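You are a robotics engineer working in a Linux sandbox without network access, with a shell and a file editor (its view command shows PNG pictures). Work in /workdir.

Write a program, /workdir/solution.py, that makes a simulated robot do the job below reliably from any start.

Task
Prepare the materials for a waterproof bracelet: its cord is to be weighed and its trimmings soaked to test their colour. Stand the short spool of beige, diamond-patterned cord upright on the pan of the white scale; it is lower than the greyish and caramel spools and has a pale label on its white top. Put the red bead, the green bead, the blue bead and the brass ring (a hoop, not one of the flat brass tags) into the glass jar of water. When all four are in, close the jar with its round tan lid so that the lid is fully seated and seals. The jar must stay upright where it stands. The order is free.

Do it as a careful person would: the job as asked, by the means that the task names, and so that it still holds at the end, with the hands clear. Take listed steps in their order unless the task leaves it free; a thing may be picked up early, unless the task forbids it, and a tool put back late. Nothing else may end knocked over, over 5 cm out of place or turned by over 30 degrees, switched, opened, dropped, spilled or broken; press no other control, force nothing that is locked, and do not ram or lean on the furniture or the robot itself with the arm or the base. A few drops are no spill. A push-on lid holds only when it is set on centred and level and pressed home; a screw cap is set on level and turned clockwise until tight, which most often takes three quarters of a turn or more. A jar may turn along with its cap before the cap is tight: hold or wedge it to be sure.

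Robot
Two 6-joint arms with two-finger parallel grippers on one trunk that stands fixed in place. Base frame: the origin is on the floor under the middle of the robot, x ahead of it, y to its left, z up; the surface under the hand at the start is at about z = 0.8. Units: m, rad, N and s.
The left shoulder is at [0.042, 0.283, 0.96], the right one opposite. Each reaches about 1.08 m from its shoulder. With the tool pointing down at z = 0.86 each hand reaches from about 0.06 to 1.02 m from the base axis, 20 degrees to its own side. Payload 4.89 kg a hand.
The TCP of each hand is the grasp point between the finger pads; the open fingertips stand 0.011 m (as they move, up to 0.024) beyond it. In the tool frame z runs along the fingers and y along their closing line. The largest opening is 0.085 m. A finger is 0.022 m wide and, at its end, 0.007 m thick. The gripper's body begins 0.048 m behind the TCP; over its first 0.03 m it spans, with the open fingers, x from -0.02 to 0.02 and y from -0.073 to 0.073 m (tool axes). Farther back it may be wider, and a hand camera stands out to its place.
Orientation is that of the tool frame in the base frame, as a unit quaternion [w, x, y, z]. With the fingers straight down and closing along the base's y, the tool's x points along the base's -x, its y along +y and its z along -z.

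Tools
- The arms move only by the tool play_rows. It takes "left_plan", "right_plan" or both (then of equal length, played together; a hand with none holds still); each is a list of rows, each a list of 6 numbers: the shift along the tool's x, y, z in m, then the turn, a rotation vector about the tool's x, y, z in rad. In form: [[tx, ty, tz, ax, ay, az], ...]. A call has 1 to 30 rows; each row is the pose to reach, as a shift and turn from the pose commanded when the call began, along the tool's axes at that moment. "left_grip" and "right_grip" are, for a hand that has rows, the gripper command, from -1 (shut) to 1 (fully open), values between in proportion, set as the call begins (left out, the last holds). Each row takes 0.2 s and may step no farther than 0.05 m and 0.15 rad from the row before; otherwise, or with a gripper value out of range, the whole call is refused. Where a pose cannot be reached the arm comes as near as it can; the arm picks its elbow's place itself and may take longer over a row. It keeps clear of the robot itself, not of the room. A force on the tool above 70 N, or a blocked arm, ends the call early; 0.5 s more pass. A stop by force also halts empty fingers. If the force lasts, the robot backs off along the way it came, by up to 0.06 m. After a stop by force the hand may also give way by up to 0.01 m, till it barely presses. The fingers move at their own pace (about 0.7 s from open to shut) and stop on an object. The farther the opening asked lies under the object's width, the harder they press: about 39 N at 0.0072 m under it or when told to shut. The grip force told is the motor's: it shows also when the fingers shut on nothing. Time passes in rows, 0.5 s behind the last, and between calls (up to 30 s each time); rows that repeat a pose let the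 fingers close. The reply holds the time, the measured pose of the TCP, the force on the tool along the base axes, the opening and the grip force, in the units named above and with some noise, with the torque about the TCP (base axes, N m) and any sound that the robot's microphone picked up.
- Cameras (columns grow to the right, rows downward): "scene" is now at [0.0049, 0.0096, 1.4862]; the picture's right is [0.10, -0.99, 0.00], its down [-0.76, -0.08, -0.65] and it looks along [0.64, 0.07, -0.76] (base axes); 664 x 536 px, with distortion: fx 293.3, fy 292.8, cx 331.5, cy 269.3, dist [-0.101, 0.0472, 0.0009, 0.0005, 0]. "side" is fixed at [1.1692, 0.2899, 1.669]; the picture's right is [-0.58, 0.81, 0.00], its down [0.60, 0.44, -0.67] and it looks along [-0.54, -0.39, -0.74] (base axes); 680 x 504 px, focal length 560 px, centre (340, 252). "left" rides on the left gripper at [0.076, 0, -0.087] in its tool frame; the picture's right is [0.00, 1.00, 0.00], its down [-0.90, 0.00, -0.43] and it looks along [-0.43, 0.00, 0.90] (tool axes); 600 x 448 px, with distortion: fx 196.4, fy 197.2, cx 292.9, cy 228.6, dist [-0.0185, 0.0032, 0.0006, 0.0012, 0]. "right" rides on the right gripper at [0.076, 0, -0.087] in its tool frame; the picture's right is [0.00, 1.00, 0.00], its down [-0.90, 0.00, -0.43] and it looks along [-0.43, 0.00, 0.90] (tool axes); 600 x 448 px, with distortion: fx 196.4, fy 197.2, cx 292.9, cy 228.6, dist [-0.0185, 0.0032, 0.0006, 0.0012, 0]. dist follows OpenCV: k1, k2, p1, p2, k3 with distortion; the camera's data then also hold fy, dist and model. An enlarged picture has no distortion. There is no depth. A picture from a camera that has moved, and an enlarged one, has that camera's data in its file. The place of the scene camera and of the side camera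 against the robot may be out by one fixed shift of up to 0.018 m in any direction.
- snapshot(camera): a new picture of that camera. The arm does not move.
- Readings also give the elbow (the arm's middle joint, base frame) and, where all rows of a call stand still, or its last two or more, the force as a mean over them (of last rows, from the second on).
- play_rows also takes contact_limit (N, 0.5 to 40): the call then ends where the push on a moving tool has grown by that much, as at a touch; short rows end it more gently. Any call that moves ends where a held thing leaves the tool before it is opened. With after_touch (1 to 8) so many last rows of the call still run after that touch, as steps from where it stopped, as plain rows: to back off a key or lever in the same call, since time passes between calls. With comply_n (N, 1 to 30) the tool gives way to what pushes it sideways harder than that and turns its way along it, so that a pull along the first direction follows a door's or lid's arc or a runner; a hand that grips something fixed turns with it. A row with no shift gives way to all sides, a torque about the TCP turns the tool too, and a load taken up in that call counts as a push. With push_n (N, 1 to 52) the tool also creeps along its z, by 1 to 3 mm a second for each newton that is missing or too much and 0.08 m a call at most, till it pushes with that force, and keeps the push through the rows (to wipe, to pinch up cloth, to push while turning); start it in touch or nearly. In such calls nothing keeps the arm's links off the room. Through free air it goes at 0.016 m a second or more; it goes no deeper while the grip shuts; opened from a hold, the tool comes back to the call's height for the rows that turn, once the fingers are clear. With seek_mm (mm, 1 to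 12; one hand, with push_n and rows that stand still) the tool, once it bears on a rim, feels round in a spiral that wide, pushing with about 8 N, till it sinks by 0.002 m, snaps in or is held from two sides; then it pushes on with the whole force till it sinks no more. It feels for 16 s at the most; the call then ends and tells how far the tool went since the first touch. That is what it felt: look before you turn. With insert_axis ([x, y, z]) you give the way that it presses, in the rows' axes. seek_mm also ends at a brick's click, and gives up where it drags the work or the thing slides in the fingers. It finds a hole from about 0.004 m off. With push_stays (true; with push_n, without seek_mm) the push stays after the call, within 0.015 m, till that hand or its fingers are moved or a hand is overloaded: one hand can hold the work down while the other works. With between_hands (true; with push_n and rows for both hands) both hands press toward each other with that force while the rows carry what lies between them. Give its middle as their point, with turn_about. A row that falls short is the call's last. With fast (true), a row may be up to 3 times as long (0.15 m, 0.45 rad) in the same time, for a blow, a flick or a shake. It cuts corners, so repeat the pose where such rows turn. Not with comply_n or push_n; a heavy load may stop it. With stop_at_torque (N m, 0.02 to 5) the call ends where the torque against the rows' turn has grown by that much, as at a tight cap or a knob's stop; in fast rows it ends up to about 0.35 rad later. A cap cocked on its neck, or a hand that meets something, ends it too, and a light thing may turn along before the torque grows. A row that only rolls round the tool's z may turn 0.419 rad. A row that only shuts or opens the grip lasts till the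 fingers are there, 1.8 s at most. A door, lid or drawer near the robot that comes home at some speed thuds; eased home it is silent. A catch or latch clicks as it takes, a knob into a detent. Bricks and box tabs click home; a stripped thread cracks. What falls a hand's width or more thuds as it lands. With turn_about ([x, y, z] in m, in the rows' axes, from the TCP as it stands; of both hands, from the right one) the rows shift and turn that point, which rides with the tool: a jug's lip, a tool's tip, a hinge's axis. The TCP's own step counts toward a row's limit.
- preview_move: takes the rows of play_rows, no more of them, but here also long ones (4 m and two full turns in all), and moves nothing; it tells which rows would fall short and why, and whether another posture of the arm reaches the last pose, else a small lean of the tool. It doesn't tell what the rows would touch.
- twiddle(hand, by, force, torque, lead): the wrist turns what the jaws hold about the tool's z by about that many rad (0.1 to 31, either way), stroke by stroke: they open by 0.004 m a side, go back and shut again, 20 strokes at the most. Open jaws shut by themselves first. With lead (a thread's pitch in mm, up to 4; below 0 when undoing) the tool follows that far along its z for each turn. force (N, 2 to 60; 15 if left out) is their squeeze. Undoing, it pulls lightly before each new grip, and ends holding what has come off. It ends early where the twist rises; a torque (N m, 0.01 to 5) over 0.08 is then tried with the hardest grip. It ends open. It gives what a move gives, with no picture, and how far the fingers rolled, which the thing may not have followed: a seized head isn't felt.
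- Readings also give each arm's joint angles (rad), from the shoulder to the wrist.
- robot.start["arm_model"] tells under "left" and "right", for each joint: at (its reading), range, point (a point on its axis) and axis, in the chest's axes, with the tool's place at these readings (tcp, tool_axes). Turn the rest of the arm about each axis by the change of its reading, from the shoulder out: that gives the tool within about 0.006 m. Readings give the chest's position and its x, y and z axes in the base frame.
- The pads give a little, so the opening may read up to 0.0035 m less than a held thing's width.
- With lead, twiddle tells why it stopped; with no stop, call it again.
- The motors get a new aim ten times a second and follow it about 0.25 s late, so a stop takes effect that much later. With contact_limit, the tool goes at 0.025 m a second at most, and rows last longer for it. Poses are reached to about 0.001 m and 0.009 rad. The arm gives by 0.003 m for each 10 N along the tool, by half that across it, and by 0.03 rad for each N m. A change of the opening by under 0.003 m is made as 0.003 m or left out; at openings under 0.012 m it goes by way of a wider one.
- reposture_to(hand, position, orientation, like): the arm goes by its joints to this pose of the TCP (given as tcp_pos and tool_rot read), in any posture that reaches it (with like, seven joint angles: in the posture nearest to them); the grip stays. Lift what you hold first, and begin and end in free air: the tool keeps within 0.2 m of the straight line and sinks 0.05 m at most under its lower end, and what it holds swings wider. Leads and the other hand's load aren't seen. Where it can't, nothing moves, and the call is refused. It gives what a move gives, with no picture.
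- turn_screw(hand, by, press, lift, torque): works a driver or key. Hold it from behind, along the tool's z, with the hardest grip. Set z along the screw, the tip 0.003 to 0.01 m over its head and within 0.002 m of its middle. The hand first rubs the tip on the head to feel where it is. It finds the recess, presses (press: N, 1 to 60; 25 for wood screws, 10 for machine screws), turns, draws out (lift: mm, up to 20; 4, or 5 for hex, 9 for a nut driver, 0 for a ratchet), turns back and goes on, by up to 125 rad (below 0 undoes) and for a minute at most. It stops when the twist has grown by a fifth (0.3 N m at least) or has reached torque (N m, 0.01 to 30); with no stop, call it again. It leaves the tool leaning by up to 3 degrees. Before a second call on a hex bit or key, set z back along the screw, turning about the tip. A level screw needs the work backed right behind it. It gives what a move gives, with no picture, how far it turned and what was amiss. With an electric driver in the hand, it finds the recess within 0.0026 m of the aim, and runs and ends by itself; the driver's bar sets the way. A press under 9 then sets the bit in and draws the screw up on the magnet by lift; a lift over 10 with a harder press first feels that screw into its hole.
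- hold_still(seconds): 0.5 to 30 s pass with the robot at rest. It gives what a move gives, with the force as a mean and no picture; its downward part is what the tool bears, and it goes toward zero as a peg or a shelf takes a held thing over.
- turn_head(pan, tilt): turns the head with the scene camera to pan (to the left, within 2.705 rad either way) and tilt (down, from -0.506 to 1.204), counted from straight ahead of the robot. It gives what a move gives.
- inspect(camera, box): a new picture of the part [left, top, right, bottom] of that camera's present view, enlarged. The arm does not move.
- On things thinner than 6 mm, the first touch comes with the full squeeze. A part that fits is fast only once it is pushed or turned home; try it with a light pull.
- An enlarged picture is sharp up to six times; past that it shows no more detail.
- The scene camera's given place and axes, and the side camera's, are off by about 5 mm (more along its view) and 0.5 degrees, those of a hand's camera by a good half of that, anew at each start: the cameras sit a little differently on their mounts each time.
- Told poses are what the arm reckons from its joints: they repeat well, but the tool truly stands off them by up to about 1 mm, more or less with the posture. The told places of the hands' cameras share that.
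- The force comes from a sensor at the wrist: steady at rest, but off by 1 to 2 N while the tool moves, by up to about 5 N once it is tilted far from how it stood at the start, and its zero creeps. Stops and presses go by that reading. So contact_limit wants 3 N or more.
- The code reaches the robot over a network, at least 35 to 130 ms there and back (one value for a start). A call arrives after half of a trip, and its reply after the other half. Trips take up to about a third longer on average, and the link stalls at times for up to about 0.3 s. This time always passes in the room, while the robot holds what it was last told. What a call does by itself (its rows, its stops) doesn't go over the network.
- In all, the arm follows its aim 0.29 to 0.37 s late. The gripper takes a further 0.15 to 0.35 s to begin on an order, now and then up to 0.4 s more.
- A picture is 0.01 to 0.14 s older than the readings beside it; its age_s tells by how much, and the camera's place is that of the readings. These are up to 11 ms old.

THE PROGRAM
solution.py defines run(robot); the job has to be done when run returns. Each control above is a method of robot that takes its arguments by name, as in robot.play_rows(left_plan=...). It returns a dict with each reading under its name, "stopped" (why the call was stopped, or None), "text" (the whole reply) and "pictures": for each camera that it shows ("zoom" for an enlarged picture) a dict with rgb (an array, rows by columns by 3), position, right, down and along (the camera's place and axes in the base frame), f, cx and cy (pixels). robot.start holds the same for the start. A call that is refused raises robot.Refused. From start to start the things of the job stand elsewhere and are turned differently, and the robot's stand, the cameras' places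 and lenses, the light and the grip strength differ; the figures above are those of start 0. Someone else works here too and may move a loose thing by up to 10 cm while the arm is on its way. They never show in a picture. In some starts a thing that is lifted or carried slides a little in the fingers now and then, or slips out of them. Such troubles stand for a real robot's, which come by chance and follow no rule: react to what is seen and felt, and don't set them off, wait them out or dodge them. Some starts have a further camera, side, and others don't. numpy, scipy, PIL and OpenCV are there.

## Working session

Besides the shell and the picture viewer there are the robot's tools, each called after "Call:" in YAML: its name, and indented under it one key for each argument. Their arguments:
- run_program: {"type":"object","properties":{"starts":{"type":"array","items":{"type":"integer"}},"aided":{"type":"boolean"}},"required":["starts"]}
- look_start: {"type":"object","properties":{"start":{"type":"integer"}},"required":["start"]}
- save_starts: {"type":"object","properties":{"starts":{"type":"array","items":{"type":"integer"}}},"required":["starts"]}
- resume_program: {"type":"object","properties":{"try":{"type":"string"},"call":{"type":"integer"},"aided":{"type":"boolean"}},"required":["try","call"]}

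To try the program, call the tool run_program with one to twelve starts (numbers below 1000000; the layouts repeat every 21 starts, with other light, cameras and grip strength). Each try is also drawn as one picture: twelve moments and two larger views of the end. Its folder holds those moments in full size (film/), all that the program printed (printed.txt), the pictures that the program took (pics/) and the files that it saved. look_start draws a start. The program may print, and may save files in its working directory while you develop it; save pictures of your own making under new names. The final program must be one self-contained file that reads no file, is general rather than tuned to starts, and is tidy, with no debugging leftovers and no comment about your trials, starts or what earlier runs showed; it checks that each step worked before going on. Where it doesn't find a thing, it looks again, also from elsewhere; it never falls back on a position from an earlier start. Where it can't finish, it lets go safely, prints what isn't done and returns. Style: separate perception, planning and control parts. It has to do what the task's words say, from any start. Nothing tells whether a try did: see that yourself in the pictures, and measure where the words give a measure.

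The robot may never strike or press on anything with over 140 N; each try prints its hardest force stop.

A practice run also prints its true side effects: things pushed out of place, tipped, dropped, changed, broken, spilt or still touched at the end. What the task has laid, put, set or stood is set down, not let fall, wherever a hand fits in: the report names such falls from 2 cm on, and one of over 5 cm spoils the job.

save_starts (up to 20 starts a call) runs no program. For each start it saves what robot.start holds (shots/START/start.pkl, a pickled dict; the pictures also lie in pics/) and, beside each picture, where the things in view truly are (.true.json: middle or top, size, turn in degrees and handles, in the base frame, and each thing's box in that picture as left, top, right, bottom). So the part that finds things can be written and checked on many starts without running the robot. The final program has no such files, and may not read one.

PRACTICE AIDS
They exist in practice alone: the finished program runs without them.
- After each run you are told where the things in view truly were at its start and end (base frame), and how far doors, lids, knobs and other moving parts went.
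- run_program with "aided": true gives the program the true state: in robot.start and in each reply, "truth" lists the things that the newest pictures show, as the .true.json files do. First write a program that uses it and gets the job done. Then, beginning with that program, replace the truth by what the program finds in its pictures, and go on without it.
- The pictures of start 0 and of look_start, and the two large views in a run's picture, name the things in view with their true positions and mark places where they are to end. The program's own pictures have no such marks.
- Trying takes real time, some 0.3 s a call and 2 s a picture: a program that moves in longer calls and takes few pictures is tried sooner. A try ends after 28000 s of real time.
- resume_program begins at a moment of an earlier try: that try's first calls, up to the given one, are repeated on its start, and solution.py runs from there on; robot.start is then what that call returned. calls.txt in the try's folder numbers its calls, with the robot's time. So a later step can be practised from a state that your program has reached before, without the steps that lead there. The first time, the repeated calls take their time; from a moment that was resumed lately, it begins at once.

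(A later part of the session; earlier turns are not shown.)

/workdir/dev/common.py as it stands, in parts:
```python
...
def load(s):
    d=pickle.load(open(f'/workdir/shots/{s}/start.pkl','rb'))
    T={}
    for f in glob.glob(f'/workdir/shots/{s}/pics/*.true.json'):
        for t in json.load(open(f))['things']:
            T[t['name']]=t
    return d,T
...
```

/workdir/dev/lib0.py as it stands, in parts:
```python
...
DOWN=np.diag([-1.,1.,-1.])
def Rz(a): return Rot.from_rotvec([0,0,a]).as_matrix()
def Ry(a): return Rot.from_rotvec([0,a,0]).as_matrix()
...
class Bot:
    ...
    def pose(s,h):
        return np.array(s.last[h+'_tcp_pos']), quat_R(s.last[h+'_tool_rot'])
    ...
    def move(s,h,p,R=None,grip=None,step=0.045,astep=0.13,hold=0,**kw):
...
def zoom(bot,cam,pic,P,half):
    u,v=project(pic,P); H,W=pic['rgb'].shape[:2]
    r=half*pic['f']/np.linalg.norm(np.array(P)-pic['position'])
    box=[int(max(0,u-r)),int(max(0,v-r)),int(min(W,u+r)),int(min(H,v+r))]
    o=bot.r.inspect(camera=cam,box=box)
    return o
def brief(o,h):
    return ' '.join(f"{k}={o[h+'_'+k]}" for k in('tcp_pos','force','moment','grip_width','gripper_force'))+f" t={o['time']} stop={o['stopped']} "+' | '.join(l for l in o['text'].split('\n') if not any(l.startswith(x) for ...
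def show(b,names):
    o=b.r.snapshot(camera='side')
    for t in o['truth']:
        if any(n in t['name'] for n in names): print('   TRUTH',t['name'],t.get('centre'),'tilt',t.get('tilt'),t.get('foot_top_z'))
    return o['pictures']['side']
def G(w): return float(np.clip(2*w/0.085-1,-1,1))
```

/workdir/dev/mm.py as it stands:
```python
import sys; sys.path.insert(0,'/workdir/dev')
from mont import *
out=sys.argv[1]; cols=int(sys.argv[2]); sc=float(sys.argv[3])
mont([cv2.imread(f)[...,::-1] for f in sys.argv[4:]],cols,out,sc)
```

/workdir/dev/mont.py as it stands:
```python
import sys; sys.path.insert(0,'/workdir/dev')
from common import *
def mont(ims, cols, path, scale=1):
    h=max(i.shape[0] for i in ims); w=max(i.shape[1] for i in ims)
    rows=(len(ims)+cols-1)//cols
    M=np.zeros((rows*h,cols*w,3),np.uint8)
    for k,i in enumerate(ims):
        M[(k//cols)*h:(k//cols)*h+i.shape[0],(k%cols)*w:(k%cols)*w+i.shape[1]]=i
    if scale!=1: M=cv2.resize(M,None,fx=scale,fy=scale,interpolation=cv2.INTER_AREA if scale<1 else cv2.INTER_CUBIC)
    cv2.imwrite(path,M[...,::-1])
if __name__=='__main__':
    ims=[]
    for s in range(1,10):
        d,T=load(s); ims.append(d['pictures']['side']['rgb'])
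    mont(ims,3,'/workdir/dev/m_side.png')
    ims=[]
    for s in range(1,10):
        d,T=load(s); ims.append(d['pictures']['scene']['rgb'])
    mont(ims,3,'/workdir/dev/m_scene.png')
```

```bash
cd /workdir; cat > dev/search.py <<'E'
import sys; sys.path.insert(0,'/workdir/dev')
from common import *; from kin import *; from hand import tip
def toolR(az,th):
    az=np.asarray(az,float); th=np.broadcast_to(th,az.shape)
    z=np.stack([np.sin(th)*np.cos(az),np.sin(th)*np.sin(az),-np.cos(th)],-1)
    x=np.stack([np.cos(th)*np.cos(az),np.cos(th)*np.sin(az),np.sin(th)],-1)
    return np.stack([x,np.cross(z,x),z],-1)
def hand_spheres(w):
    h=w/2;t=tip(w); S=[]
    for s in(1,-1):
        for z in np.linspace(t-0.006,t-0.04,4):
            for x in (-.005,.005): S.append((x,s*(h+.006),z,.008))
        for k in np.linspace(0,1,4):
            S.append((0,s*((h+.02)*(1-k)+.057*k),(t-.052)*(1-k)+(t-.098)*k,.0145))
        S.append((0,s*.02,-.072,.025))
    for z in(-.11,-.135,-.16,-.185,-.21): S.append((0,0,z,.04))
    S+=[(.082,0,-.099,.022),(.055,0,-.113,.012),(-.04,0,-.092,.021),(-.04,0,-.11,.021)]
    return np.array(S)
def spheres(A,p,R,flip,w):
    k=A.ik(p,R,flip); H=hand_spheres(w)
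    C=[p[...,None,:]+np.einsum('...ij,kj->...ki',R,H[:,:3])]; r=[H[:,3]]
    def cap(a,b,rad,n):
        t=np.linspace(0,1,n)[:,None]; C.append(a[...,None,:]*(1-t)+b[...,None,:]*t); r.append(np.full(n,rad))
    out=A.s*k['n']; zt=R[...,2]
    cap(k['c']-0.022*zt,k['c']+0.04*zt,.042,3)
    cap(k['w1']-0.02*k['w'],k['c'],.042,5)
    cap(k['w1'],k['w1']+0.148*out,.042,6)
    cap(k['w1']+0.127*out,k['elbow']-0.007*out,.042,12)
    return k,np.concatenate(C,-2),np.concatenate(r)
def clear(C,r,cyls,boxes):
    d=(C[...,2]-0.8-r)+0.01
    for x,y,R,top in cyls:
        d=np.minimum(d,np.hypot(np.maximum(np.hypot(C[...,0]-x,C[...,1]-y)-R,0),np.maximum(C[...,2]-top,0))-r)
    for x,y,hx,hy,top in boxes:
        d=np.minimum(d,np.sqrt(np.maximum(abs(C[...,0]-x)-hx,0)**2+np.maximum(abs(C[...,1]-y)-hy,0)**2+np.maximum(C[...,2]-top,0)**2)-r)
    return d.min(-1)
def world(s):
    d,T=load(s)
    pan=T['scale pan']; pan=np.array(pan.get('top',pan.get('centre')))[:2]; off=pan-[0.878,-0.325]
    cy=[(.778,.168,.046,.918),(.797,.316,.05,.912),(.995,.218,.05,.912),(1.067,.048,.05,.914),(1.117,.158,.05,.914),(1.055,.329,.05,.888),(.95,.38,.05,.89)]
    cy=[(x+off[0],y+off[1],r,t) for x,y,r,t in cy]
    j=T['glass storage jar']['centre']; cy.append((j[0],j[1],.05,.914))
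    bx=[(.845,-.325,.115,.085,.845),(1.03,-.13,.06,.05,.825),(.86,-.58,.1,.08,.875),(1.08,-.35,.04,.18,.845)]
    bx=[(x+off[0],y+off[1],a,b,t) for x,y,a,b,t in bx]
    return d,T,pan,cy,bx
def feas(A,xy,z0,az,th,flip,cy,bx):
    R=toolR(az,th); a,dep={55:(.006,.058),60:(.002,.056),65:(0,.054),70:(0,.05),80:(0.002,.04)}[round(np.degrees(th))]
    p=np.stack([xy[0]-a*np.cos(az),xy[1]-a*np.sin(az),np.full(az.shape,z0+0.087-dep)],-1)
    ok=np.ones(az.shape,bool); cl=np.full(az.shape,1.); sp=np.full(az.shape,1.)
    hor=np.stack([np.cos(az),np.sin(az),0*az],-1)
    for q in (p,p-0.03*R[...,2],p-0.06*R[...,2],p+[0,0,0.06]):
        k,C,r=spheres(A,q,R,flip,0.085)
        ok&=((k['q']>A.range[:,0]+0.03)&(k['q']<A.range[:,1]-0.03)).all(-1)&(abs(k['q'][...,4])>0.2)
        cl=np.minimum(cl,clear(C,r,cy,bx)); sp=np.minimum(sp,k['spare'])
    return ok&(sp>0.003),cl,sp
def runs(az,m,cl):
    out=[];i=0
    while i<len(az):
        if m[i]:
            j=i
            while j+1<len(az) and m[j+1]: j+=1
            out.append(f'{np.degrees(az[i]):.0f}..{np.degrees(az[j]):.0f}({1000*cl[i:j+1].max():.0f})'); i=j
        i+=1
    return ','.join(out)
if __name__=='__main__':
  az=np.radians(np.arange(-140,141,2.))
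  for s in range(21):
    d,T,pan,cy,bx=world(s); sp=T['beige diamond cord spool']['centre']
    print(s,sp[:2],'jar',np.round(cy[-1][:2],3),'pan',pan)
    for h in ('right','left'):
        A=Arm(h,d)
        for flip in(False,True):
            L=[]
            for th in(55,65):
                ok,cl,spare=feas(A,sp,0.8,az,np.radians(th),flip,cy,bx)
                m=ok&(cl>0.005)
                ok2,cl2,_=feas(A,pan,0.844,az,np.radians(th),flip,cy,bx)
                if m.any(): L.append(f'th{th}: {runs(az,m,cl)} place {runs(az,ok2&(cl2>0.005),cl2)}')
            if L: print('     ',h,'flip' if flip else 'norm','  '.join(L))
E
python3 dev/search.py
```

```text
0 [0.932, 0.063] jar [ 0.802 -0.097] pan [ 0.878 -0.325]
      left flip th65: 8..10(12) place 
1 [0.871, 0.109] jar [ 0.834 -0.045] pan [ 0.828 -0.325]
2 [0.922, 0.085] jar [ 0.566 -0.106] pan [ 0.878 -0.325]
      right norm th55: 42..92(24) place -94..-12(13),6..102(13)  th65: 88..92(17) place -90..-62(17),-28..-16(14),10..100(16)
      left norm th55: 58..60(13) place   th65: 58..60(9) place 
3 [0.871, 0.059] jar [ 0.73  -0.135] pan [ 0.828 -0.375]
      right norm th55: 98..100(8) place -108..-16(13),2..110(13)
      right flip th55: 34..38(9) place -62..56(13),72..72(13)
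4 [0.96, -0.009] jar [ 0.819 -0.161] pan [ 0.928 -0.375]
5 [0.876, 0.111] jar [ 0.604 -0.032] pan [ 0.828 -0.275]
      right norm th55: 58..102(24) place -98..-8(13),10..116(13)  th65: 90..102(14) place -94..-68(17),-40..-12(14),12..110(16)
      right flip th65: 14..16(10),40..50(25) place -56..66(14)
      left norm th55: 62..70(24) place -88..-76(13)  th65: 68..68(11) place 
      left flip th55: 6..24(24) place   th65: 8..16(16) place 
6 [0.887, 0.14] jar [0.649 0.101] pan [ 0.829 -0.225]
      right norm th55: 56..94(24) place -92..-6(13),14..116(13)  th65: 92..96(11) place -88..-8(17),16..112(16)
      left norm th55: 60..72(24) place -98..-76(13),-22..14(13)  th65: 68..70(18) place -100..-92(17),-18..10(14)
      left flip th55: -10..-6(7),24..26(10) place   th65: 32..32(5) place 
7 [0.94, 0.165] jar [0.772 0.05 ] pan [ 0.878 -0.225]
      right norm th55: 68..68(6) place -82..-6(13),14..106(13)
8 [0.869, 0.179] jar [ 0.584 -0.001] pan [ 0.829 -0.225]
      right norm th55: 58..94(24) place -92..-6(13),14..116(13)  th65: 94..96(13) place -88..-64(17),-34..-8(14),16..112(16)
      left norm th55: 62..80(24) place -98..-70(13),2..14(11)  th65: 68..78(25) place -100..-90(17)
      left flip th55: 18..34(24) place   th65: 18..40(12) place 
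9 [0.871, 0.209] jar [0.672 0.098] pan [ 0.829 -0.225]
      right norm th55: 60..88(24) place -92..-6(13),14..116(13)
      left norm th55: 70..84(24) place -98..-80(13),-20..14(13)  th65: 76..80(25) place -100..-96(16),-18..10(14)
10 [0.822, 0.093] jar [0.527 0.16 ] pan [ 0.779 -0.275]
      right norm th55: 0..16(24),54..114(24) place -108..-8(13),10..126(13)  th65: 90..106(21) place -102..-12(17),12..120(16)
      right flip th55: 4..60(24) place -58..66(13),84..92(13)  th65: 0..70(25) place -60..68(15),84..88(16)
      left norm th55: 44..76(24) place -104..-46(13),-26..12(13)  th65: 48..74(25) place -106..-90(16),-62..-50(14),-24..8(14)
      left flip th55: -2..32(24) place   th65: 0..36(25) place 
11 [0.871, 0.209] jar [0.609 0.113] pan [ 0.828 -0.225]
      right norm th55: 46..88(24) place -92..-6(13),14..116(13)
      left norm th55: 66..84(24) place -98..-58(13),-22..14(13)  th65: 70..80(25) place -100..-90(17),-18..10(14)
      left flip th55: 34..38(13) place   th65: 38..44(19) place 
12 [0.971, 0.259] jar [0.896 0.137] pan [ 0.929 -0.175]
13 [0.921, 0.109] jar [ 0.821 -0.051] pan [ 0.879 -0.325]
14 [0.867, 0.055] jar [ 0.571 -0.091] pan [ 0.828 -0.325]
      right norm th55: 54..108(24) place -102..-12(13),6..114(13)  th65: 86..106(25) place -98..-70(17),-32..-16(14),10..108(16)
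      right flip th55: 8..50(24) place -58..60(13)  th65: 6..20(19),32..62(25) place -60..62(14),76..76(16)
      left norm th55: 56..64(24) place -70..-66(13)  th65: 62..64(19) place 
      left flip th55: 4..16(24) place   th65: 6..20(19) place 
15 [0.876, 0.049] jar [ 0.675 -0.042] pan [ 0.828 -0.325]
      right norm th55: 58..106(24) place -102..-12(13),6..114(13)  th65: 86..104(20) place -98..-16(17),10..108(16)
      right flip th55: 46..46(7) place -58..60(13)  th65: 52..60(21) place -60..62(14),76..76(16)
      left norm th55: 60..62(14) place 
      left flip th55: 0..2(9) place 
16 [0.869, 0.127] jar [ 0.808 -0.103] pan [ 0.829 -0.275]
      right norm th55: 16..16(5),36..42(14),56..56(6),102..102(6) place -56..-8(13),10..114(13)
      right flip th65: 16..50(25) place -36..66(14)
      left norm th55: 56..58(8) place -56..-44(9),-24..-2(13)
      left flip th55: 16..28(23) place   th65: 16..34(25) place 
17 [0.975, 0.005] jar [ 0.781 -0.12 ] pan [ 0.928 -0.375]
      right norm th55: 80..82(13) place -88..-16(13),4..90(13)  th65: 82..82(6) place -86..-78(17),-50..-18(14),6..88(16)
18 [0.88, 0.017] jar [ 0.492 -0.027] pan [ 0.828 -0.375]
      right norm th55: 30..40(20),48..98(24) place -108..-16(13),2..110(13)  th65: 84..98(14) place -102..-18(17),6..106(16)
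      right flip th55: 10..50(24) place -62..56(13),72..72(13)  th65: 10..60(25) place -66..58(14),72..74(15)
      left norm th55: 52..56(23) place   th65: 50..56(17) place 
      left flip th65: 10..14(16) place 
19 [0.921, 0.109] jar [ 0.65 -0.05] pan [ 0.878 -0.325]
      right norm th55: 62..88(24) place -94..-12(13),6..102(13)
20 [0.942, 0.123] jar [ 0.751 -0.01 ] pan [ 0.878 -0.275]
      right norm th55: 76..78(12) place -88..-8(13),10..104(13)
      left flip th65: 10..10(6) place 
```

```bash
cd /workdir; cat dev/lib0.py > solution.py; cat >> solution.py <<'E'
def run(robot):
    b=Bot(robot)
    def T(n):
        for t in robot.snapshot(camera='side')['truth']:
            if n in t['name']: return np.array(t['centre'])
    sp=T('beige'); h='left'
    b.move(h,[sp[0],sp[1],0.96],DOWN,grip=-1)
    sp=T('beige'); print(sp)
    for dx in (0,-0.034):
        b.move(h,[sp[0]+dx,sp[1],0.925])
        o=b.move(h,[sp[0]+dx,sp[1],0.90],contact_limit=3,step=0.002); print(brief(o,h))
        o=robot.hold_still(seconds=0.5); print(brief(o,h))
        zoom(b,'side',show(b,['beige']),sp+[0,0,0.05],0.06)
        b.move(h,[sp[0]+dx,sp[1],0.925])
    b.move(h,[sp[0],sp[1],0.925],grip=G(0.042),hold=2)
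    o=b.move(h,[sp[0],sp[1],0.89],contact_limit=3,step=0.002); print(brief(o,h))
    o=robot.hold_still(seconds=0.5); print(brief(o,h))
    zoom(b,'side',show(b,['beige']),sp+[0,0,0.05],0.06)
    o=b.move(h,b.cmd[h][0],grip=G(0.022),hold=3); print(brief(o,h))
    zoom(b,'side',show(b,['beige']),sp+[0,0,0.05],0.06)
    o=b.move(h,b.cmd[h][0]+[0,0,0.015],step=0.004,hold=3); print(brief(o,h))
    zoom(b,'side',show(b,['beige']),sp+[0,0,0.05],0.06)
E
```

```text
(no output)
```

Call:
run_program:
  starts: [2]
  aided: true

```text
start 2: the program ran to its end; ended at 27 s after 26 calls; force stops 0; side effects: none; picture: runs/006_start2/film.png
truly, at the start (base frame, m): beige diamond cord spool middle [0.922, 0.085, 0.843], turned -82.0 degrees; scale pan top [0.878, -0.325, 0.844], turned -90.0 degrees; red bead middle [0.518, 0.247, 0.808], turned 68.0 degrees; glass storage jar middle [0.566, -0.106, 0.857], turned -96.0 degrees; green bead middle [0.547, 0.069, 0.808], turned 98.0 degrees; blue bead middle [0.543, 0.166, 0.808], turned -20.0 degrees; brass lead ring middle [0.676, 0.072, 0.802], turned -65.0 degrees; pink camouflage cord spool middle [0.778, 0.168, 0.859], turned -63.0 degrees; lid middle [0.6, -0.23, 0.813], turned -90.0 degrees; white cord spool middle [0.797, 0.316, 0.856], turned -90.0 degrees
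truly, at the end (base frame, m): beige diamond cord spool middle [0.922, 0.085, 0.843], turned -82.0 degrees; scale pan top [0.878, -0.325, 0.844], turned -90.0 degrees; red bead middle [0.518, 0.247, 0.808], turned 68.0 degrees; glass storage jar middle [0.566, -0.106, 0.857], turned -96.0 degrees; green bead middle [0.547, 0.069, 0.808], turned 98.0 degrees; blue bead middle [0.543, 0.166, 0.808], turned -20.0 degrees; brass lead ring middle [0.676, 0.072, 0.802], turned -65.0 degrees; pink camouflage cord spool middle [0.778, 0.168, 0.859], turned -63.0 degrees; pink camouflage cord end middle [0.833, 0.17, 0.804]; neon red cord spool middle [0.995, 0.218, 0.856], turned -69.0 degrees; neon red cord end middle [0.994, 0.19, 0.805]; caramel cord spool middle [1.067, 0.048, 0.857], turned -90.0 degrees; caramel cord end middle [1.033, 0.028, 0.804]; white cord spool middle [0.797, 0.316, 0.856], turned -90.0 degrees; neon yellow cord spool middle [1.117, 0.158, 0.857], turned -79.0 degrees; fuchsia cord spool middle [0.941, 0.351, 0.843], turned -52.0 degrees
[0.922 0.085 0.843]
tcp_pos=[0.8843, 0.0949, 0.9194] force=[-0.7, -0.8, 1.0] moment=[0.1, -0.08, 0.0] grip_width=0.0 gripper_force=31.4 t=7.3 stop=None 
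tcp_pos=[0.8843, 0.0948, 0.9194] force=[-0.8, -0.6, 1.0] moment=[0.07, -0.09, 0.0] grip_width=0.0 gripper_force=31.5 t=8.4 stop=None 
   TRUTH beige diamond cord spool [0.922, 0.085, 0.843] tilt 0 [0.8, 0.887]
tcp_pos=[0.8499, 0.0947, 0.9193] force=[-1.2, -0.3, 0.4] moment=[0.06, -0.17, 0.0] grip_width=0.0 gripper_force=31.8 t=13.7 stop=None 
tcp_pos=[0.8498, 0.0948, 0.9194] force=[-1.0, -0.5, 0.7] moment=[0.08, -0.14, 0.0] grip_width=0.0 gripper_force=31.2 t=14.8 stop=None 
   TRUTH beige diamond cord spool [0.922, 0.085, 0.843] tilt 0 [0.8, 0.887]
tcp_pos=[0.8847, 0.0946, 0.9092] force=[-0.3, -0.1, 0.9] moment=[0.01, -0.04, -0.01] grip_width=0.042 gripper_force=0.1 t=21.4 stop=None 
tcp_pos=[0.8847, 0.0946, 0.9093] force=[0.0, 0.0, 1.2] moment=[0.0, 0.0, 0.0] grip_width=0.042 gripper_force=0.1 t=22.6 stop=None 
   TRUTH beige diamond cord spool [0.922, 0.085, 0.843] tilt 0 [0.8, 0.887]
tcp_pos=[0.8847, 0.0946, 0.9093] force=[-0.3, -0.1, 0.8] moment=[0.01, -0.05, -0.01] grip_width=0.022 gripper_force=0.0 t=24.6 stop=None 
   TRUTH beige diamond cord spool [0.922, 0.085, 0.843] tilt 0 [0.8, 0.887]
tcp_pos=[0.8847, 0.0952, 0.9241] force=[0.0, 0.0, 0.0] moment=[0.0, -0.01, -0.01] grip_width=0.022 gripper_force=0.0 t=26.9 stop=None 
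   TRUTH beige diamond cord spool [0.922, 0.085, 0.843] tilt 0 [0.8, 0.887]
```

Call:
run_program:
  starts: [10]
  aided: true

```text
start 10: the program ran to its end; ended at 24 s after 26 calls; force stops 0; side effects: none; picture: runs/007_start10/film.png
truly, at the start (base frame, m): beige diamond cord spool middle [0.822, 0.093, 0.843], turned -174.0 degrees; scale pan top [0.779, -0.275, 0.844], turned -90.0 degrees; red bead middle [0.337, -0.001, 0.808], turned 14.0 degrees; glass storage jar middle [0.527, 0.16, 0.857], turned -130.0 degrees; green bead middle [0.371, 0.227, 0.808], turned -168.0 degrees; blue bead middle [0.373, 0.155, 0.808], turned -106.0 degrees; brass lead ring middle [0.345, -0.156, 0.802], turned -83.0 degrees; lid middle [0.5, -0.18, 0.813], turned -90.0 degrees; pink camouflage cord spool middle [0.678, 0.218, 0.859], turned -63.0 degrees; scale's ON key middle [0.663, -0.285, 0.838], slid to -0.0 (shut 0.0, open 0.004); scale's ZERO key middle [0.663, -0.313, 0.838], slid to -0.0 (shut 0.0, open 0.004); scale's gram and metre key middle [0.663, -0.341, 0.838], slid to -0.0 (shut 0.0, open 0.004); white cord spool middle [0.697, 0.366, 0.856], turned -90.0 degrees; scale pan middle [0.779, -0.275, 0.841], slid to -0.0 (shut -0.002, open 0.008); cord scale middle [0.745, -0.275, 0.815], turned -90.0 degrees; pink camouflage cord end middle [0.734, 0.222, 0.804]
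truly, at the end (base frame, m): beige diamond cord spool middle [0.822, 0.093, 0.843], turned -174.0 degrees; scale pan top [0.779, -0.275, 0.844], turned -90.0 degrees; red bead middle [0.337, -0.001, 0.808], turned 14.0 degrees; glass storage jar middle [0.527, 0.16, 0.857], turned -130.0 degrees; green bead middle [0.371, 0.227, 0.808], turned -168.0 degrees; blue bead middle [0.373, 0.155, 0.808], turned -106.0 degrees; brass lead ring middle [0.345, -0.156, 0.802], turned -83.0 degrees; caramel cord spool middle [0.967, 0.098, 0.857], turned -90.0 degrees; caramel cord end middle [0.933, 0.079, 0.804]; pink camouflage cord end middle [0.734, 0.222, 0.804]; neon red cord end middle [0.894, 0.241, 0.805]; neon red cord spool middle [0.895, 0.268, 0.856], turned -69.0 degrees; pink camouflage cord spool middle [0.678, 0.218, 0.859], turned -63.0 degrees; neon yellow cord spool middle [1.017, 0.208, 0.857], turned -79.0 degrees; grey weighing dish middle [0.94, -0.08, 0.809], turned -90.0 degrees; orange and purple cord spool middle [1.094, 0.031, 0.856], turned -96.0 degrees
truly, parts that move: scale's ON key slides from 0 (shut) to 4 (open) mm: -0 at the start, -0 to -0 on the way, -0 at the end; scale's ZERO key slides from 0 (shut) to 4 (open) mm: -0 at the start, -0 to -0 on the way, -0 at the end; scale's gram and metre key slides from 0 (shut) to 4 (open) mm: -0 at the start, -0 to -0 on the way, -0 at the end; scale pan slides from -2 (shut) to 8 (open) mm: -0 at the start, -0 to -0 on the way, -0 at the end
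 the row's line, as far along as the tool got stopped in row 10 (left hand): the force on the tool changed by as much as was asked; the commanded pose now lies on the row's line, as far along as the tool got
tcp_pos=[0.8215, 0.0925, 0.9101] force=[0.2, 0.2, 2.0] moment=[-0.03, 0.03, 0.01] grip_width=0.0 gripper_force=21.2 t=7.1 stop=None 
   TRUTH beige diamond cord spool [0.822, 0.093, 0.843] tilt 0 [0.8, 0.887]
STOP stopped in row 12 (left hand): the force on the tool changed by as much as was asked; the commanded pose now lies on the row's line, as far along as the tool got
tcp_pos=[0.7882, 0.0935, 0.9076] force=[0.1, -0.1, 1.9] moment=[0.01, -0.01, 0.01] grip_width=0.0 gripper_force=21.2 t=11.9 stop=stopped in row 12 (left hand): the force on the tool changed by as much as was asked; the commanded pose now lies on the row's line, as far along as the tool got stopped in row 12 (left hand): the force on the tool changed by as much as was asked; the commanded pose now lies on the row's line, as far along as the tool got
tcp_pos=[0.7882, 0.0935, 0.9077] force=[0.0, 0.1, 1.7] moment=[-0.01, -0.02, 0.02] grip_width=0.0 gripper_force=21.1 t=12.9 stop=None 
   TRUTH beige diamond cord spool [0.822, 0.093, 0.843] tilt 0 [0.8, 0.887]
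STOP stopped in row 12 (left hand): the force on the tool changed by as much as was asked; the commanded pose now lies on the row's line, as far along as the tool got
tcp_pos=[0.8222, 0.0927, 0.9067] force=[0.6, 0.4, 2.5] moment=[-0.02, 0.08, 0.0] grip_width=0.0419 gripper_force=0.0 t=18.2 stop=stopped in row 12 (left hand): the force on the tool changed by as much as was asked; the commanded pose now lies on the row's line, as far along as the tool got stopped in row 12 (left hand): the force on the tool changed by as much as was asked; the commanded pose now lies on the row's line, as far along as the tool got
tcp_pos=[0.8222, 0.0927, 0.9068] force=[0.4, 0.6, 2.0] moment=[-0.04, 0.07, 0.01] grip_width=0.0419 gripper_force=0.3 t=19.3 stop=None 
   TRUTH beige diamond cord spool [0.822, 0.093, 0.843] tilt 0 [0.8, 0.887]
tcp_pos=[0.8224, 0.0928, 0.9101] force=[0.0, 1.2, 7.1] moment=[0.04, 0.09, 0.0] grip_width=0.0223 gripper_force=0.5 t=21.5 stop=None 
   TRUTH beige diamond cord spool [0.822, 0.093, 0.843] tilt 0 [0.8, 0.887]
tcp_pos=[0.822, 0.093, 0.9215] force=[0.2, 0.3, 1.1] moment=[-0.04, 0.02, -0.01] grip_width=0.022 gripper_force=0.1 t=23.8 stop=None 
   TRUTH beige diamond cord spool [0.822, 0.093, 0.843] tilt 0 [0.8, 0.887]
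```

```bash
cd /workdir/runs/007_start10/pics; python3 /workdir/dev/mm.py /workdir/dev/a.png 3 1 *zoom.png; head -3 ../printed.txt
```

```text
[0.822 0.093 0.843]
STOP stopped in row 10 (left hand): the force on the tool changed by as much as was asked; the commanded pose now lies on the row's line, as far along as the tool got
tcp_pos=[0.8215, 0.0925, 0.9101] force=[0.3, 0.4, 2.5] moment=[-0.04, 0.07, 0.01] grip_width=0.0 gripper_force=18.0 t=6.0 stop=stopped in row 10 (left hand): the force on the tool changed by as much as was asked; the commanded pose now lies on the row's line, as far along as the tool got stopped in row 10 (left hand): the force on the tool changed by as much as was asked; the commanded pose now lies on the row's line, as far along as the tool got
```

View /workdir/dev/a.png

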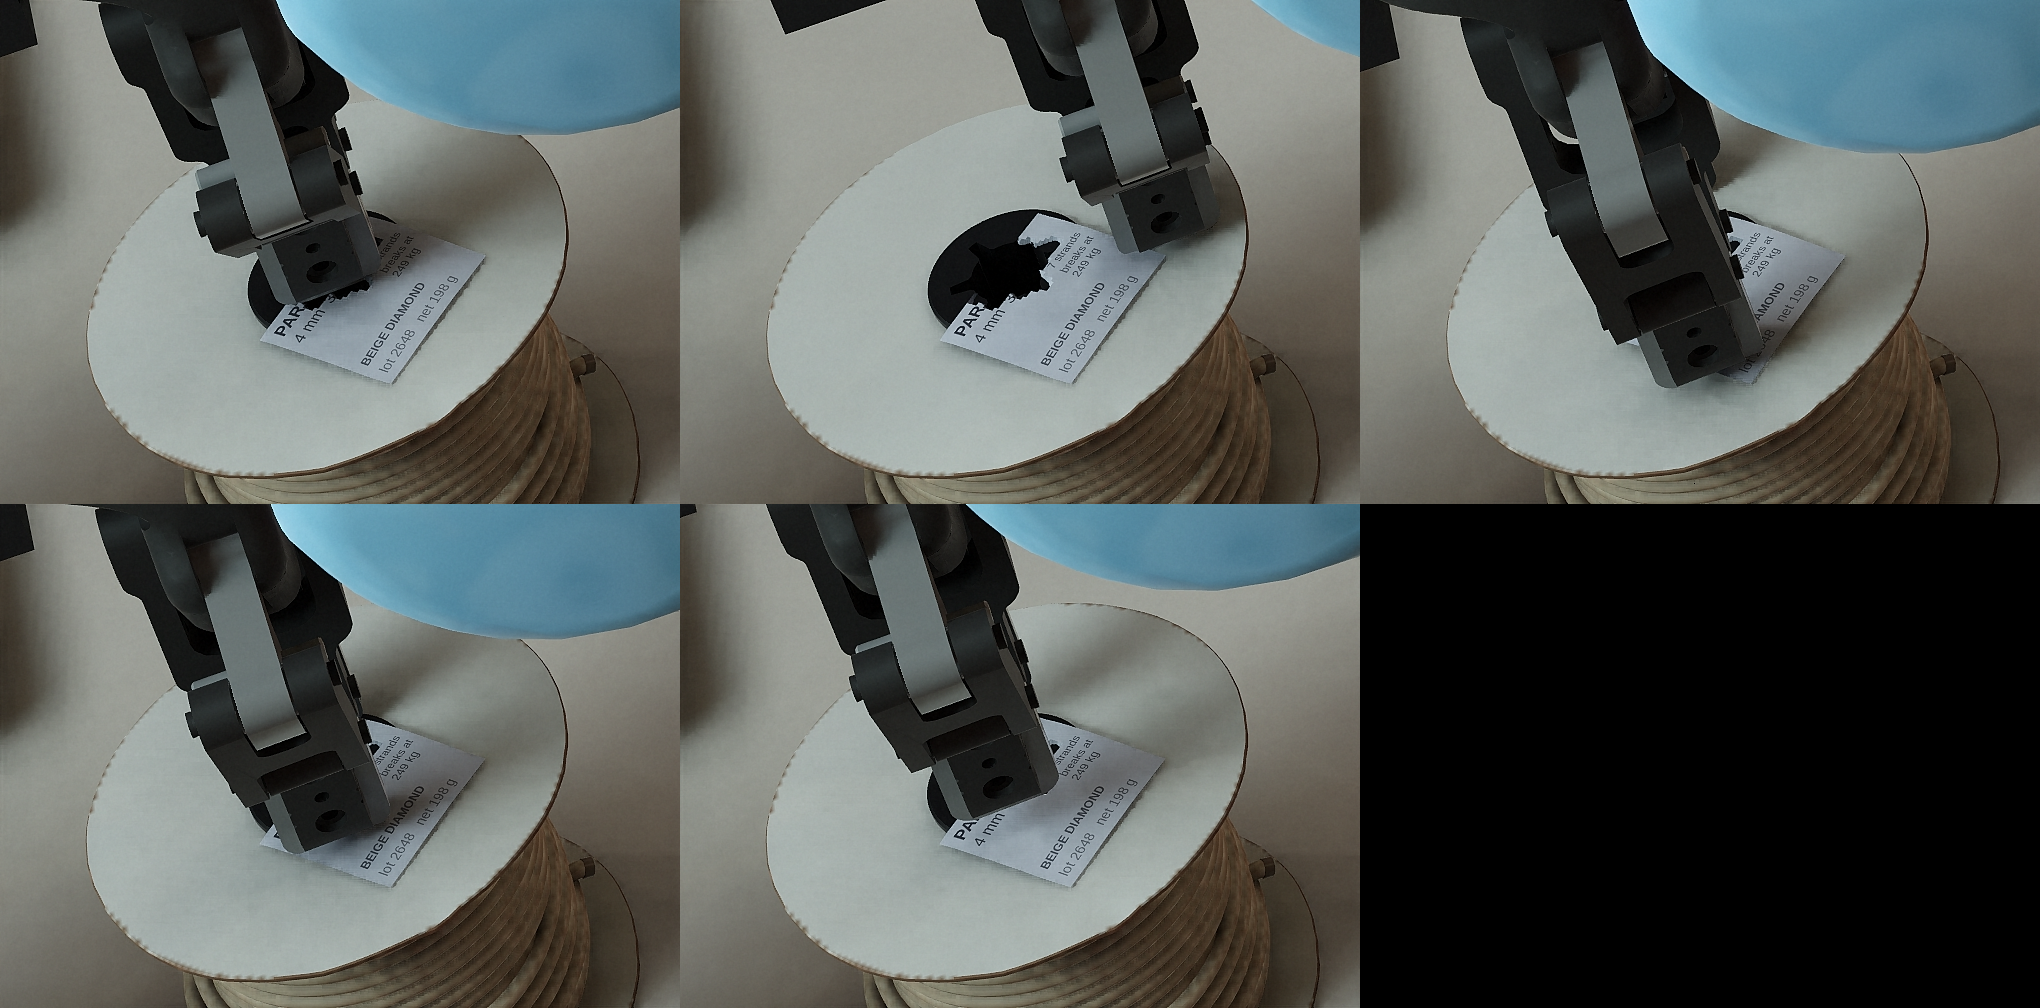

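```bash
cd /workdir; cat >> dev/lib0.py <<'E'
def tip(w): return 0.011+np.sqrt(0.0575**2-(w/2-0.0055)**2)-0.044
E
cat dev/lib0.py > solution.py; cat >> solution.py <<'E'
def run(robot):
    b=Bot(robot)
    def T(n):
        for t in robot.snapshot(camera='side')['truth']:
            if n in t['name']: return np.array(t['centre'])
    sp=T('beige'); h='left'
    th=np.radians(42); R=Rz(np.radians(-20))@Ry(-th)@DOWN
    w=0.052
    corner=np.array([0.011,-(w/2+0.0035),tip(w)])
    top=np.array([sp[0],sp[1],0.887])
    b.move(h,top+[0,0,0.08]-R@corner,R,grip=G(w))
    sp=T('beige'); print(sp); top=np.array([sp[0],sp[1],0.887])
    for d in ([-0.03,0,0],[0,0,0]):
        b.move(h,top+d+[0,0,0.006]-R@corner)
        o=b.move(h,top+d+[0,0,-0.015]-R@corner,contact_limit=3,step=0.0015); print(brief(o,h)[:150])
        print('corner',b.pose(h)[0]+R@corner)
        zoom(b,'side',show(b,['beige']),sp+[0,0,0.05],0.06)
        if d[0]: b.move(h,top+d+[0,0,0.006]-R@corner)
    p=b.cmd[h][0]+[0,0,0.001]
    o=b.move(h,p,grip=G(0.03),hold=3); print(brief(o,h))
    zoom(b,'side',show(b,['beige']),sp+[0,0,0.05],0.06)
    o=b.move(h,b.cmd[h][0]+[0,0,0.015],step=0.004,hold=3); print(brief(o,h))
    zoom(b,'side',show(b,['beige']),sp+[0,0,0.05],0.06)
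    o=robot.hold_still(seconds=10); print(brief(o,h))
    zoom(b,'side',show(b,['beige']),sp+[0,0,0.05],0.06)
E
```

```text
(no output)
```

Call:
run_program:
  starts: [10]
  aided: true

```text
start 10: the program ran to its end; ended at 25 s after 21 calls; force stops 0; side effects: none; picture: runs/008_start10/film.png
truly, at the start (base frame, m): beige diamond cord spool middle [0.822, 0.093, 0.843], turned -174.0 degrees; scale pan top [0.779, -0.275, 0.844], turned -90.0 degrees; red bead middle [0.337, -0.001, 0.808], turned 14.0 degrees; glass storage jar middle [0.527, 0.16, 0.857], turned -130.0 degrees; green bead middle [0.371, 0.227, 0.808], turned -168.0 degrees; blue bead middle [0.373, 0.155, 0.808], turned -106.0 degrees; brass lead ring middle [0.345, -0.156, 0.802], turned -83.0 degrees; lid middle [0.5, -0.18, 0.813], turned -90.0 degrees; pink camouflage cord spool middle [0.678, 0.218, 0.859], turned -63.0 degrees; scale's ON key middle [0.663, -0.285, 0.838], slid to -0.0 (shut 0.0, open 0.004); scale's ZERO key middle [0.663, -0.313, 0.838], slid to -0.0 (shut 0.0, open 0.004); scale's gram and metre key middle [0.663, -0.341, 0.838], slid to -0.0 (shut 0.0, open 0.004); white cord spool middle [0.697, 0.366, 0.856], turned -90.0 degrees; scale pan middle [0.779, -0.275, 0.841], slid to -0.0 (shut -0.002, open 0.008); cord scale middle [0.745, -0.275, 0.815], turned -90.0 degrees; pink camouflage cord end middle [0.734, 0.222, 0.804]
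truly, at the end (base frame, m): beige diamond cord spool middle [0.822, 0.091, 0.843], turned -176.0 degrees; scale pan top [0.779, -0.275, 0.844], turned -90.0 degrees; red bead middle [0.337, -0.001, 0.808], turned 14.0 degrees; glass storage jar middle [0.527, 0.16, 0.857], turned -130.0 degrees; green bead middle [0.371, 0.227, 0.808], turned -168.0 degrees; blue bead middle [0.373, 0.155, 0.808], turned -106.0 degrees; brass lead ring middle [0.345, -0.156, 0.802], turned -83.0 degrees; caramel cord spool middle [0.967, 0.098, 0.857], turned -90.0 degrees; caramel cord end middle [0.933, 0.079, 0.804]; neon red cord spool middle [0.895, 0.268, 0.856], turned -69.0 degrees; neon red cord end middle [0.894, 0.241, 0.805]; pink camouflage cord end middle [0.734, 0.222, 0.804]; pink camouflage cord spool middle [0.678, 0.218, 0.859], turned -63.0 degrees; neon yellow cord spool middle [1.017, 0.208, 0.857], turned -79.0 degrees; grey weighing dish middle [0.94, -0.08, 0.809], turned -90.0 degrees; white cord spool middle [0.697, 0.366, 0.856], turned -90.0 degrees
truly, parts that move: scale's ON key slides from 0 (shut) to 4 (open) mm: -0 at the start, -0 to -0 on the way, -0 at the end; scale's ZERO key slides from 0 (shut) to 4 (open) mm: -0 at the start, -0 to -0 on the way, -0 at the end; scale's gram and metre key slides from 0 (shut) to 4 (open) mm: -0 at the start, -0 to -0 on the way, -0 at the end; scale pan slides from -2 (shut) to 8 (open) mm: -0 at the start, -0 to -0 on the way, -0 at the end
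[0.822 0.093 0.843]
STOP stopped in row 6 (left hand): the force on the tool changed by as much as was asked; the commanded pose now lies on the row's line, as far along as the tool got
tcp_pos=[0.7961, 0.122, 0.9098] force=[1.5, -0.2, 2.7] moment=[0.15, 0.36, 0.02] grip_width=0.0524 gripper_force=0.1 t=5.5 stop=stopped in row 6 (left
corner [0.79135801 0.0923327  0.88704048]
   TRUTH beige diamond cord spool [0.822, 0.093, 0.843] tilt 0 [0.8, 0.887]
STOP stopped in row 12 (left hand): the force on the tool changed by as much as was asked; the commanded pose now lies on the row's line, as far along as the tool got
tcp_pos=[0.8269, 0.1232, 0.9029] force=[1.1, -0.4, 2.1] moment=[0.14, 0.28, 0.05] grip_width=0.0524 gripper_force=0.2 t=10.5 stop=stopped in row 12 (l
corner [0.82215801 0.0935327  0.88014048]
   TRUTH beige diamond cord spool [0.822, 0.093, 0.843] tilt 0 [0.8, 0.887]
tcp_pos=[0.8267, 0.1232, 0.904] force=[1.6, 0.1, 2.1] moment=[0.0, 0.24, 0.03] grip_width=0.0432 gripper_force=27.9 t=12.5 stop=None 
   TRUTH beige diamond cord spool [0.824, 0.096, 0.844] tilt 0 [0.8, 0.887]
STOP stopped in row 6 (left hand): the held thing left the tool; the commanded pose is now the measured one
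tcp_pos=[0.8267, 0.1233, 0.9179] force=[0.2, 0.0, 1.2] moment=[0.08, 0.09, 0.02] grip_width=0.0304 gripper_force=0.1 t=14.2 stop=stopped in row 6 (left hand): the held thing left the tool; the commanded pose is now the measured one stopped in row 6 (left hand): the held thing left the tool; the commanded pose is now the measured one
   TRUTH beige diamond cord spool [0.822, 0.091, 0.843] tilt 0 [0.8, 0.887]
tcp_pos=[0.8268, 0.1233, 0.918] force=[0.3, -0.1, 1.3] moment=[0.09, 0.12, 0.03] grip_width=0.0304 gripper_force=0.1 t=25.1 stop=None 
   TRUTH beige diamond cord spool [0.822, 0.091, 0.843] tilt 0 [0.8, 0.887]
```

```bash
cd /workdir/runs/008_start10/pics; python3 /workdir/dev/mm.py /workdir/dev/a.png 2 1 $(ls *zoom.png | head -4)
```

```text
(no output)
```

View /workdir/dev/a.png

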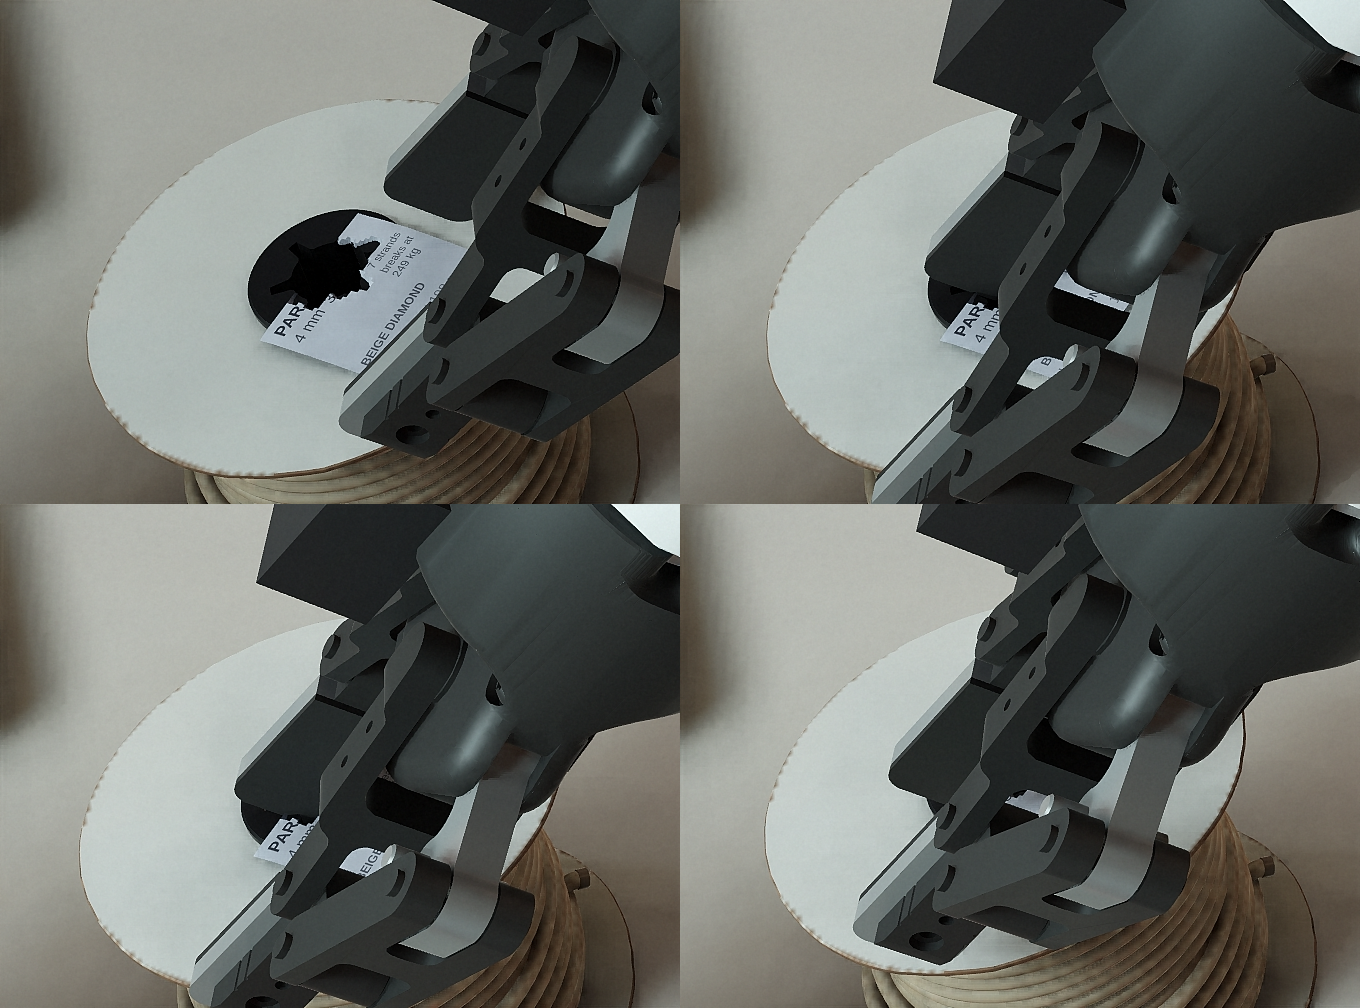

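```bash
cd /workdir; cat dev/lib0.py > solution.py; cat >> solution.py <<'E'
def run(robot):
    b=Bot(robot)
    def T(n):
        for t in robot.snapshot(camera='side')['truth']:
            if n in t['name']: return np.array(t['centre']),t['yaw'],t['tilt']
    h='left'
    w=0.052
    corner=np.array([0.011,-(w/2+0.0035),tip(w)])
    for deg,az,back in ((45,15,0.0),(45,15,0.003),(35,15,0.001),(55,15,0.001),(25,15,0.001)):
        th=np.radians(deg); R=Rz(np.radians(az))@Ry(-th)@DOWN
        sp=T('beige')[0]; top=np.array([sp[0],sp[1],0.887])
        b.move(h,top+[0,0,0.05]-R@corner,R,grip=G(w))
        b.move(h,top+[0,0,0.004]-R@corner)
        o=b.move(h,top+[0,0,-0.015]-R@corner,contact_limit=3,step=0.0015); print(deg,brief(o,h)[:110])
        print('   corner',(b.pose(h)[0]+R@corner-top).round(4))
        p=b.cmd[h][0]+[0,0,back]
        o=b.move(h,p,grip=G(0.03),hold=3); print('  ',brief(o,h)[:130],T('beige'))
        zoom(b,'side',show(b,[]),sp+[0,0,0.05],0.06)
        o=b.move(h,b.cmd[h][0]+[0,0,0.012],step=0.004,hold=3); print('  ',brief(o,h)[:130],T('beige'))
        o=robot.hold_still(seconds=5); print('  ',brief(o,h)[:130],T('beige'))
        if o[h+'_grip_width']>0.035:
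            b.move(h,p,step=0.004); b.move(h,p,grip=G(w),hold=2)
        b.move(h,p+[0,0,0.03])
E
```

```text
(no output)
```

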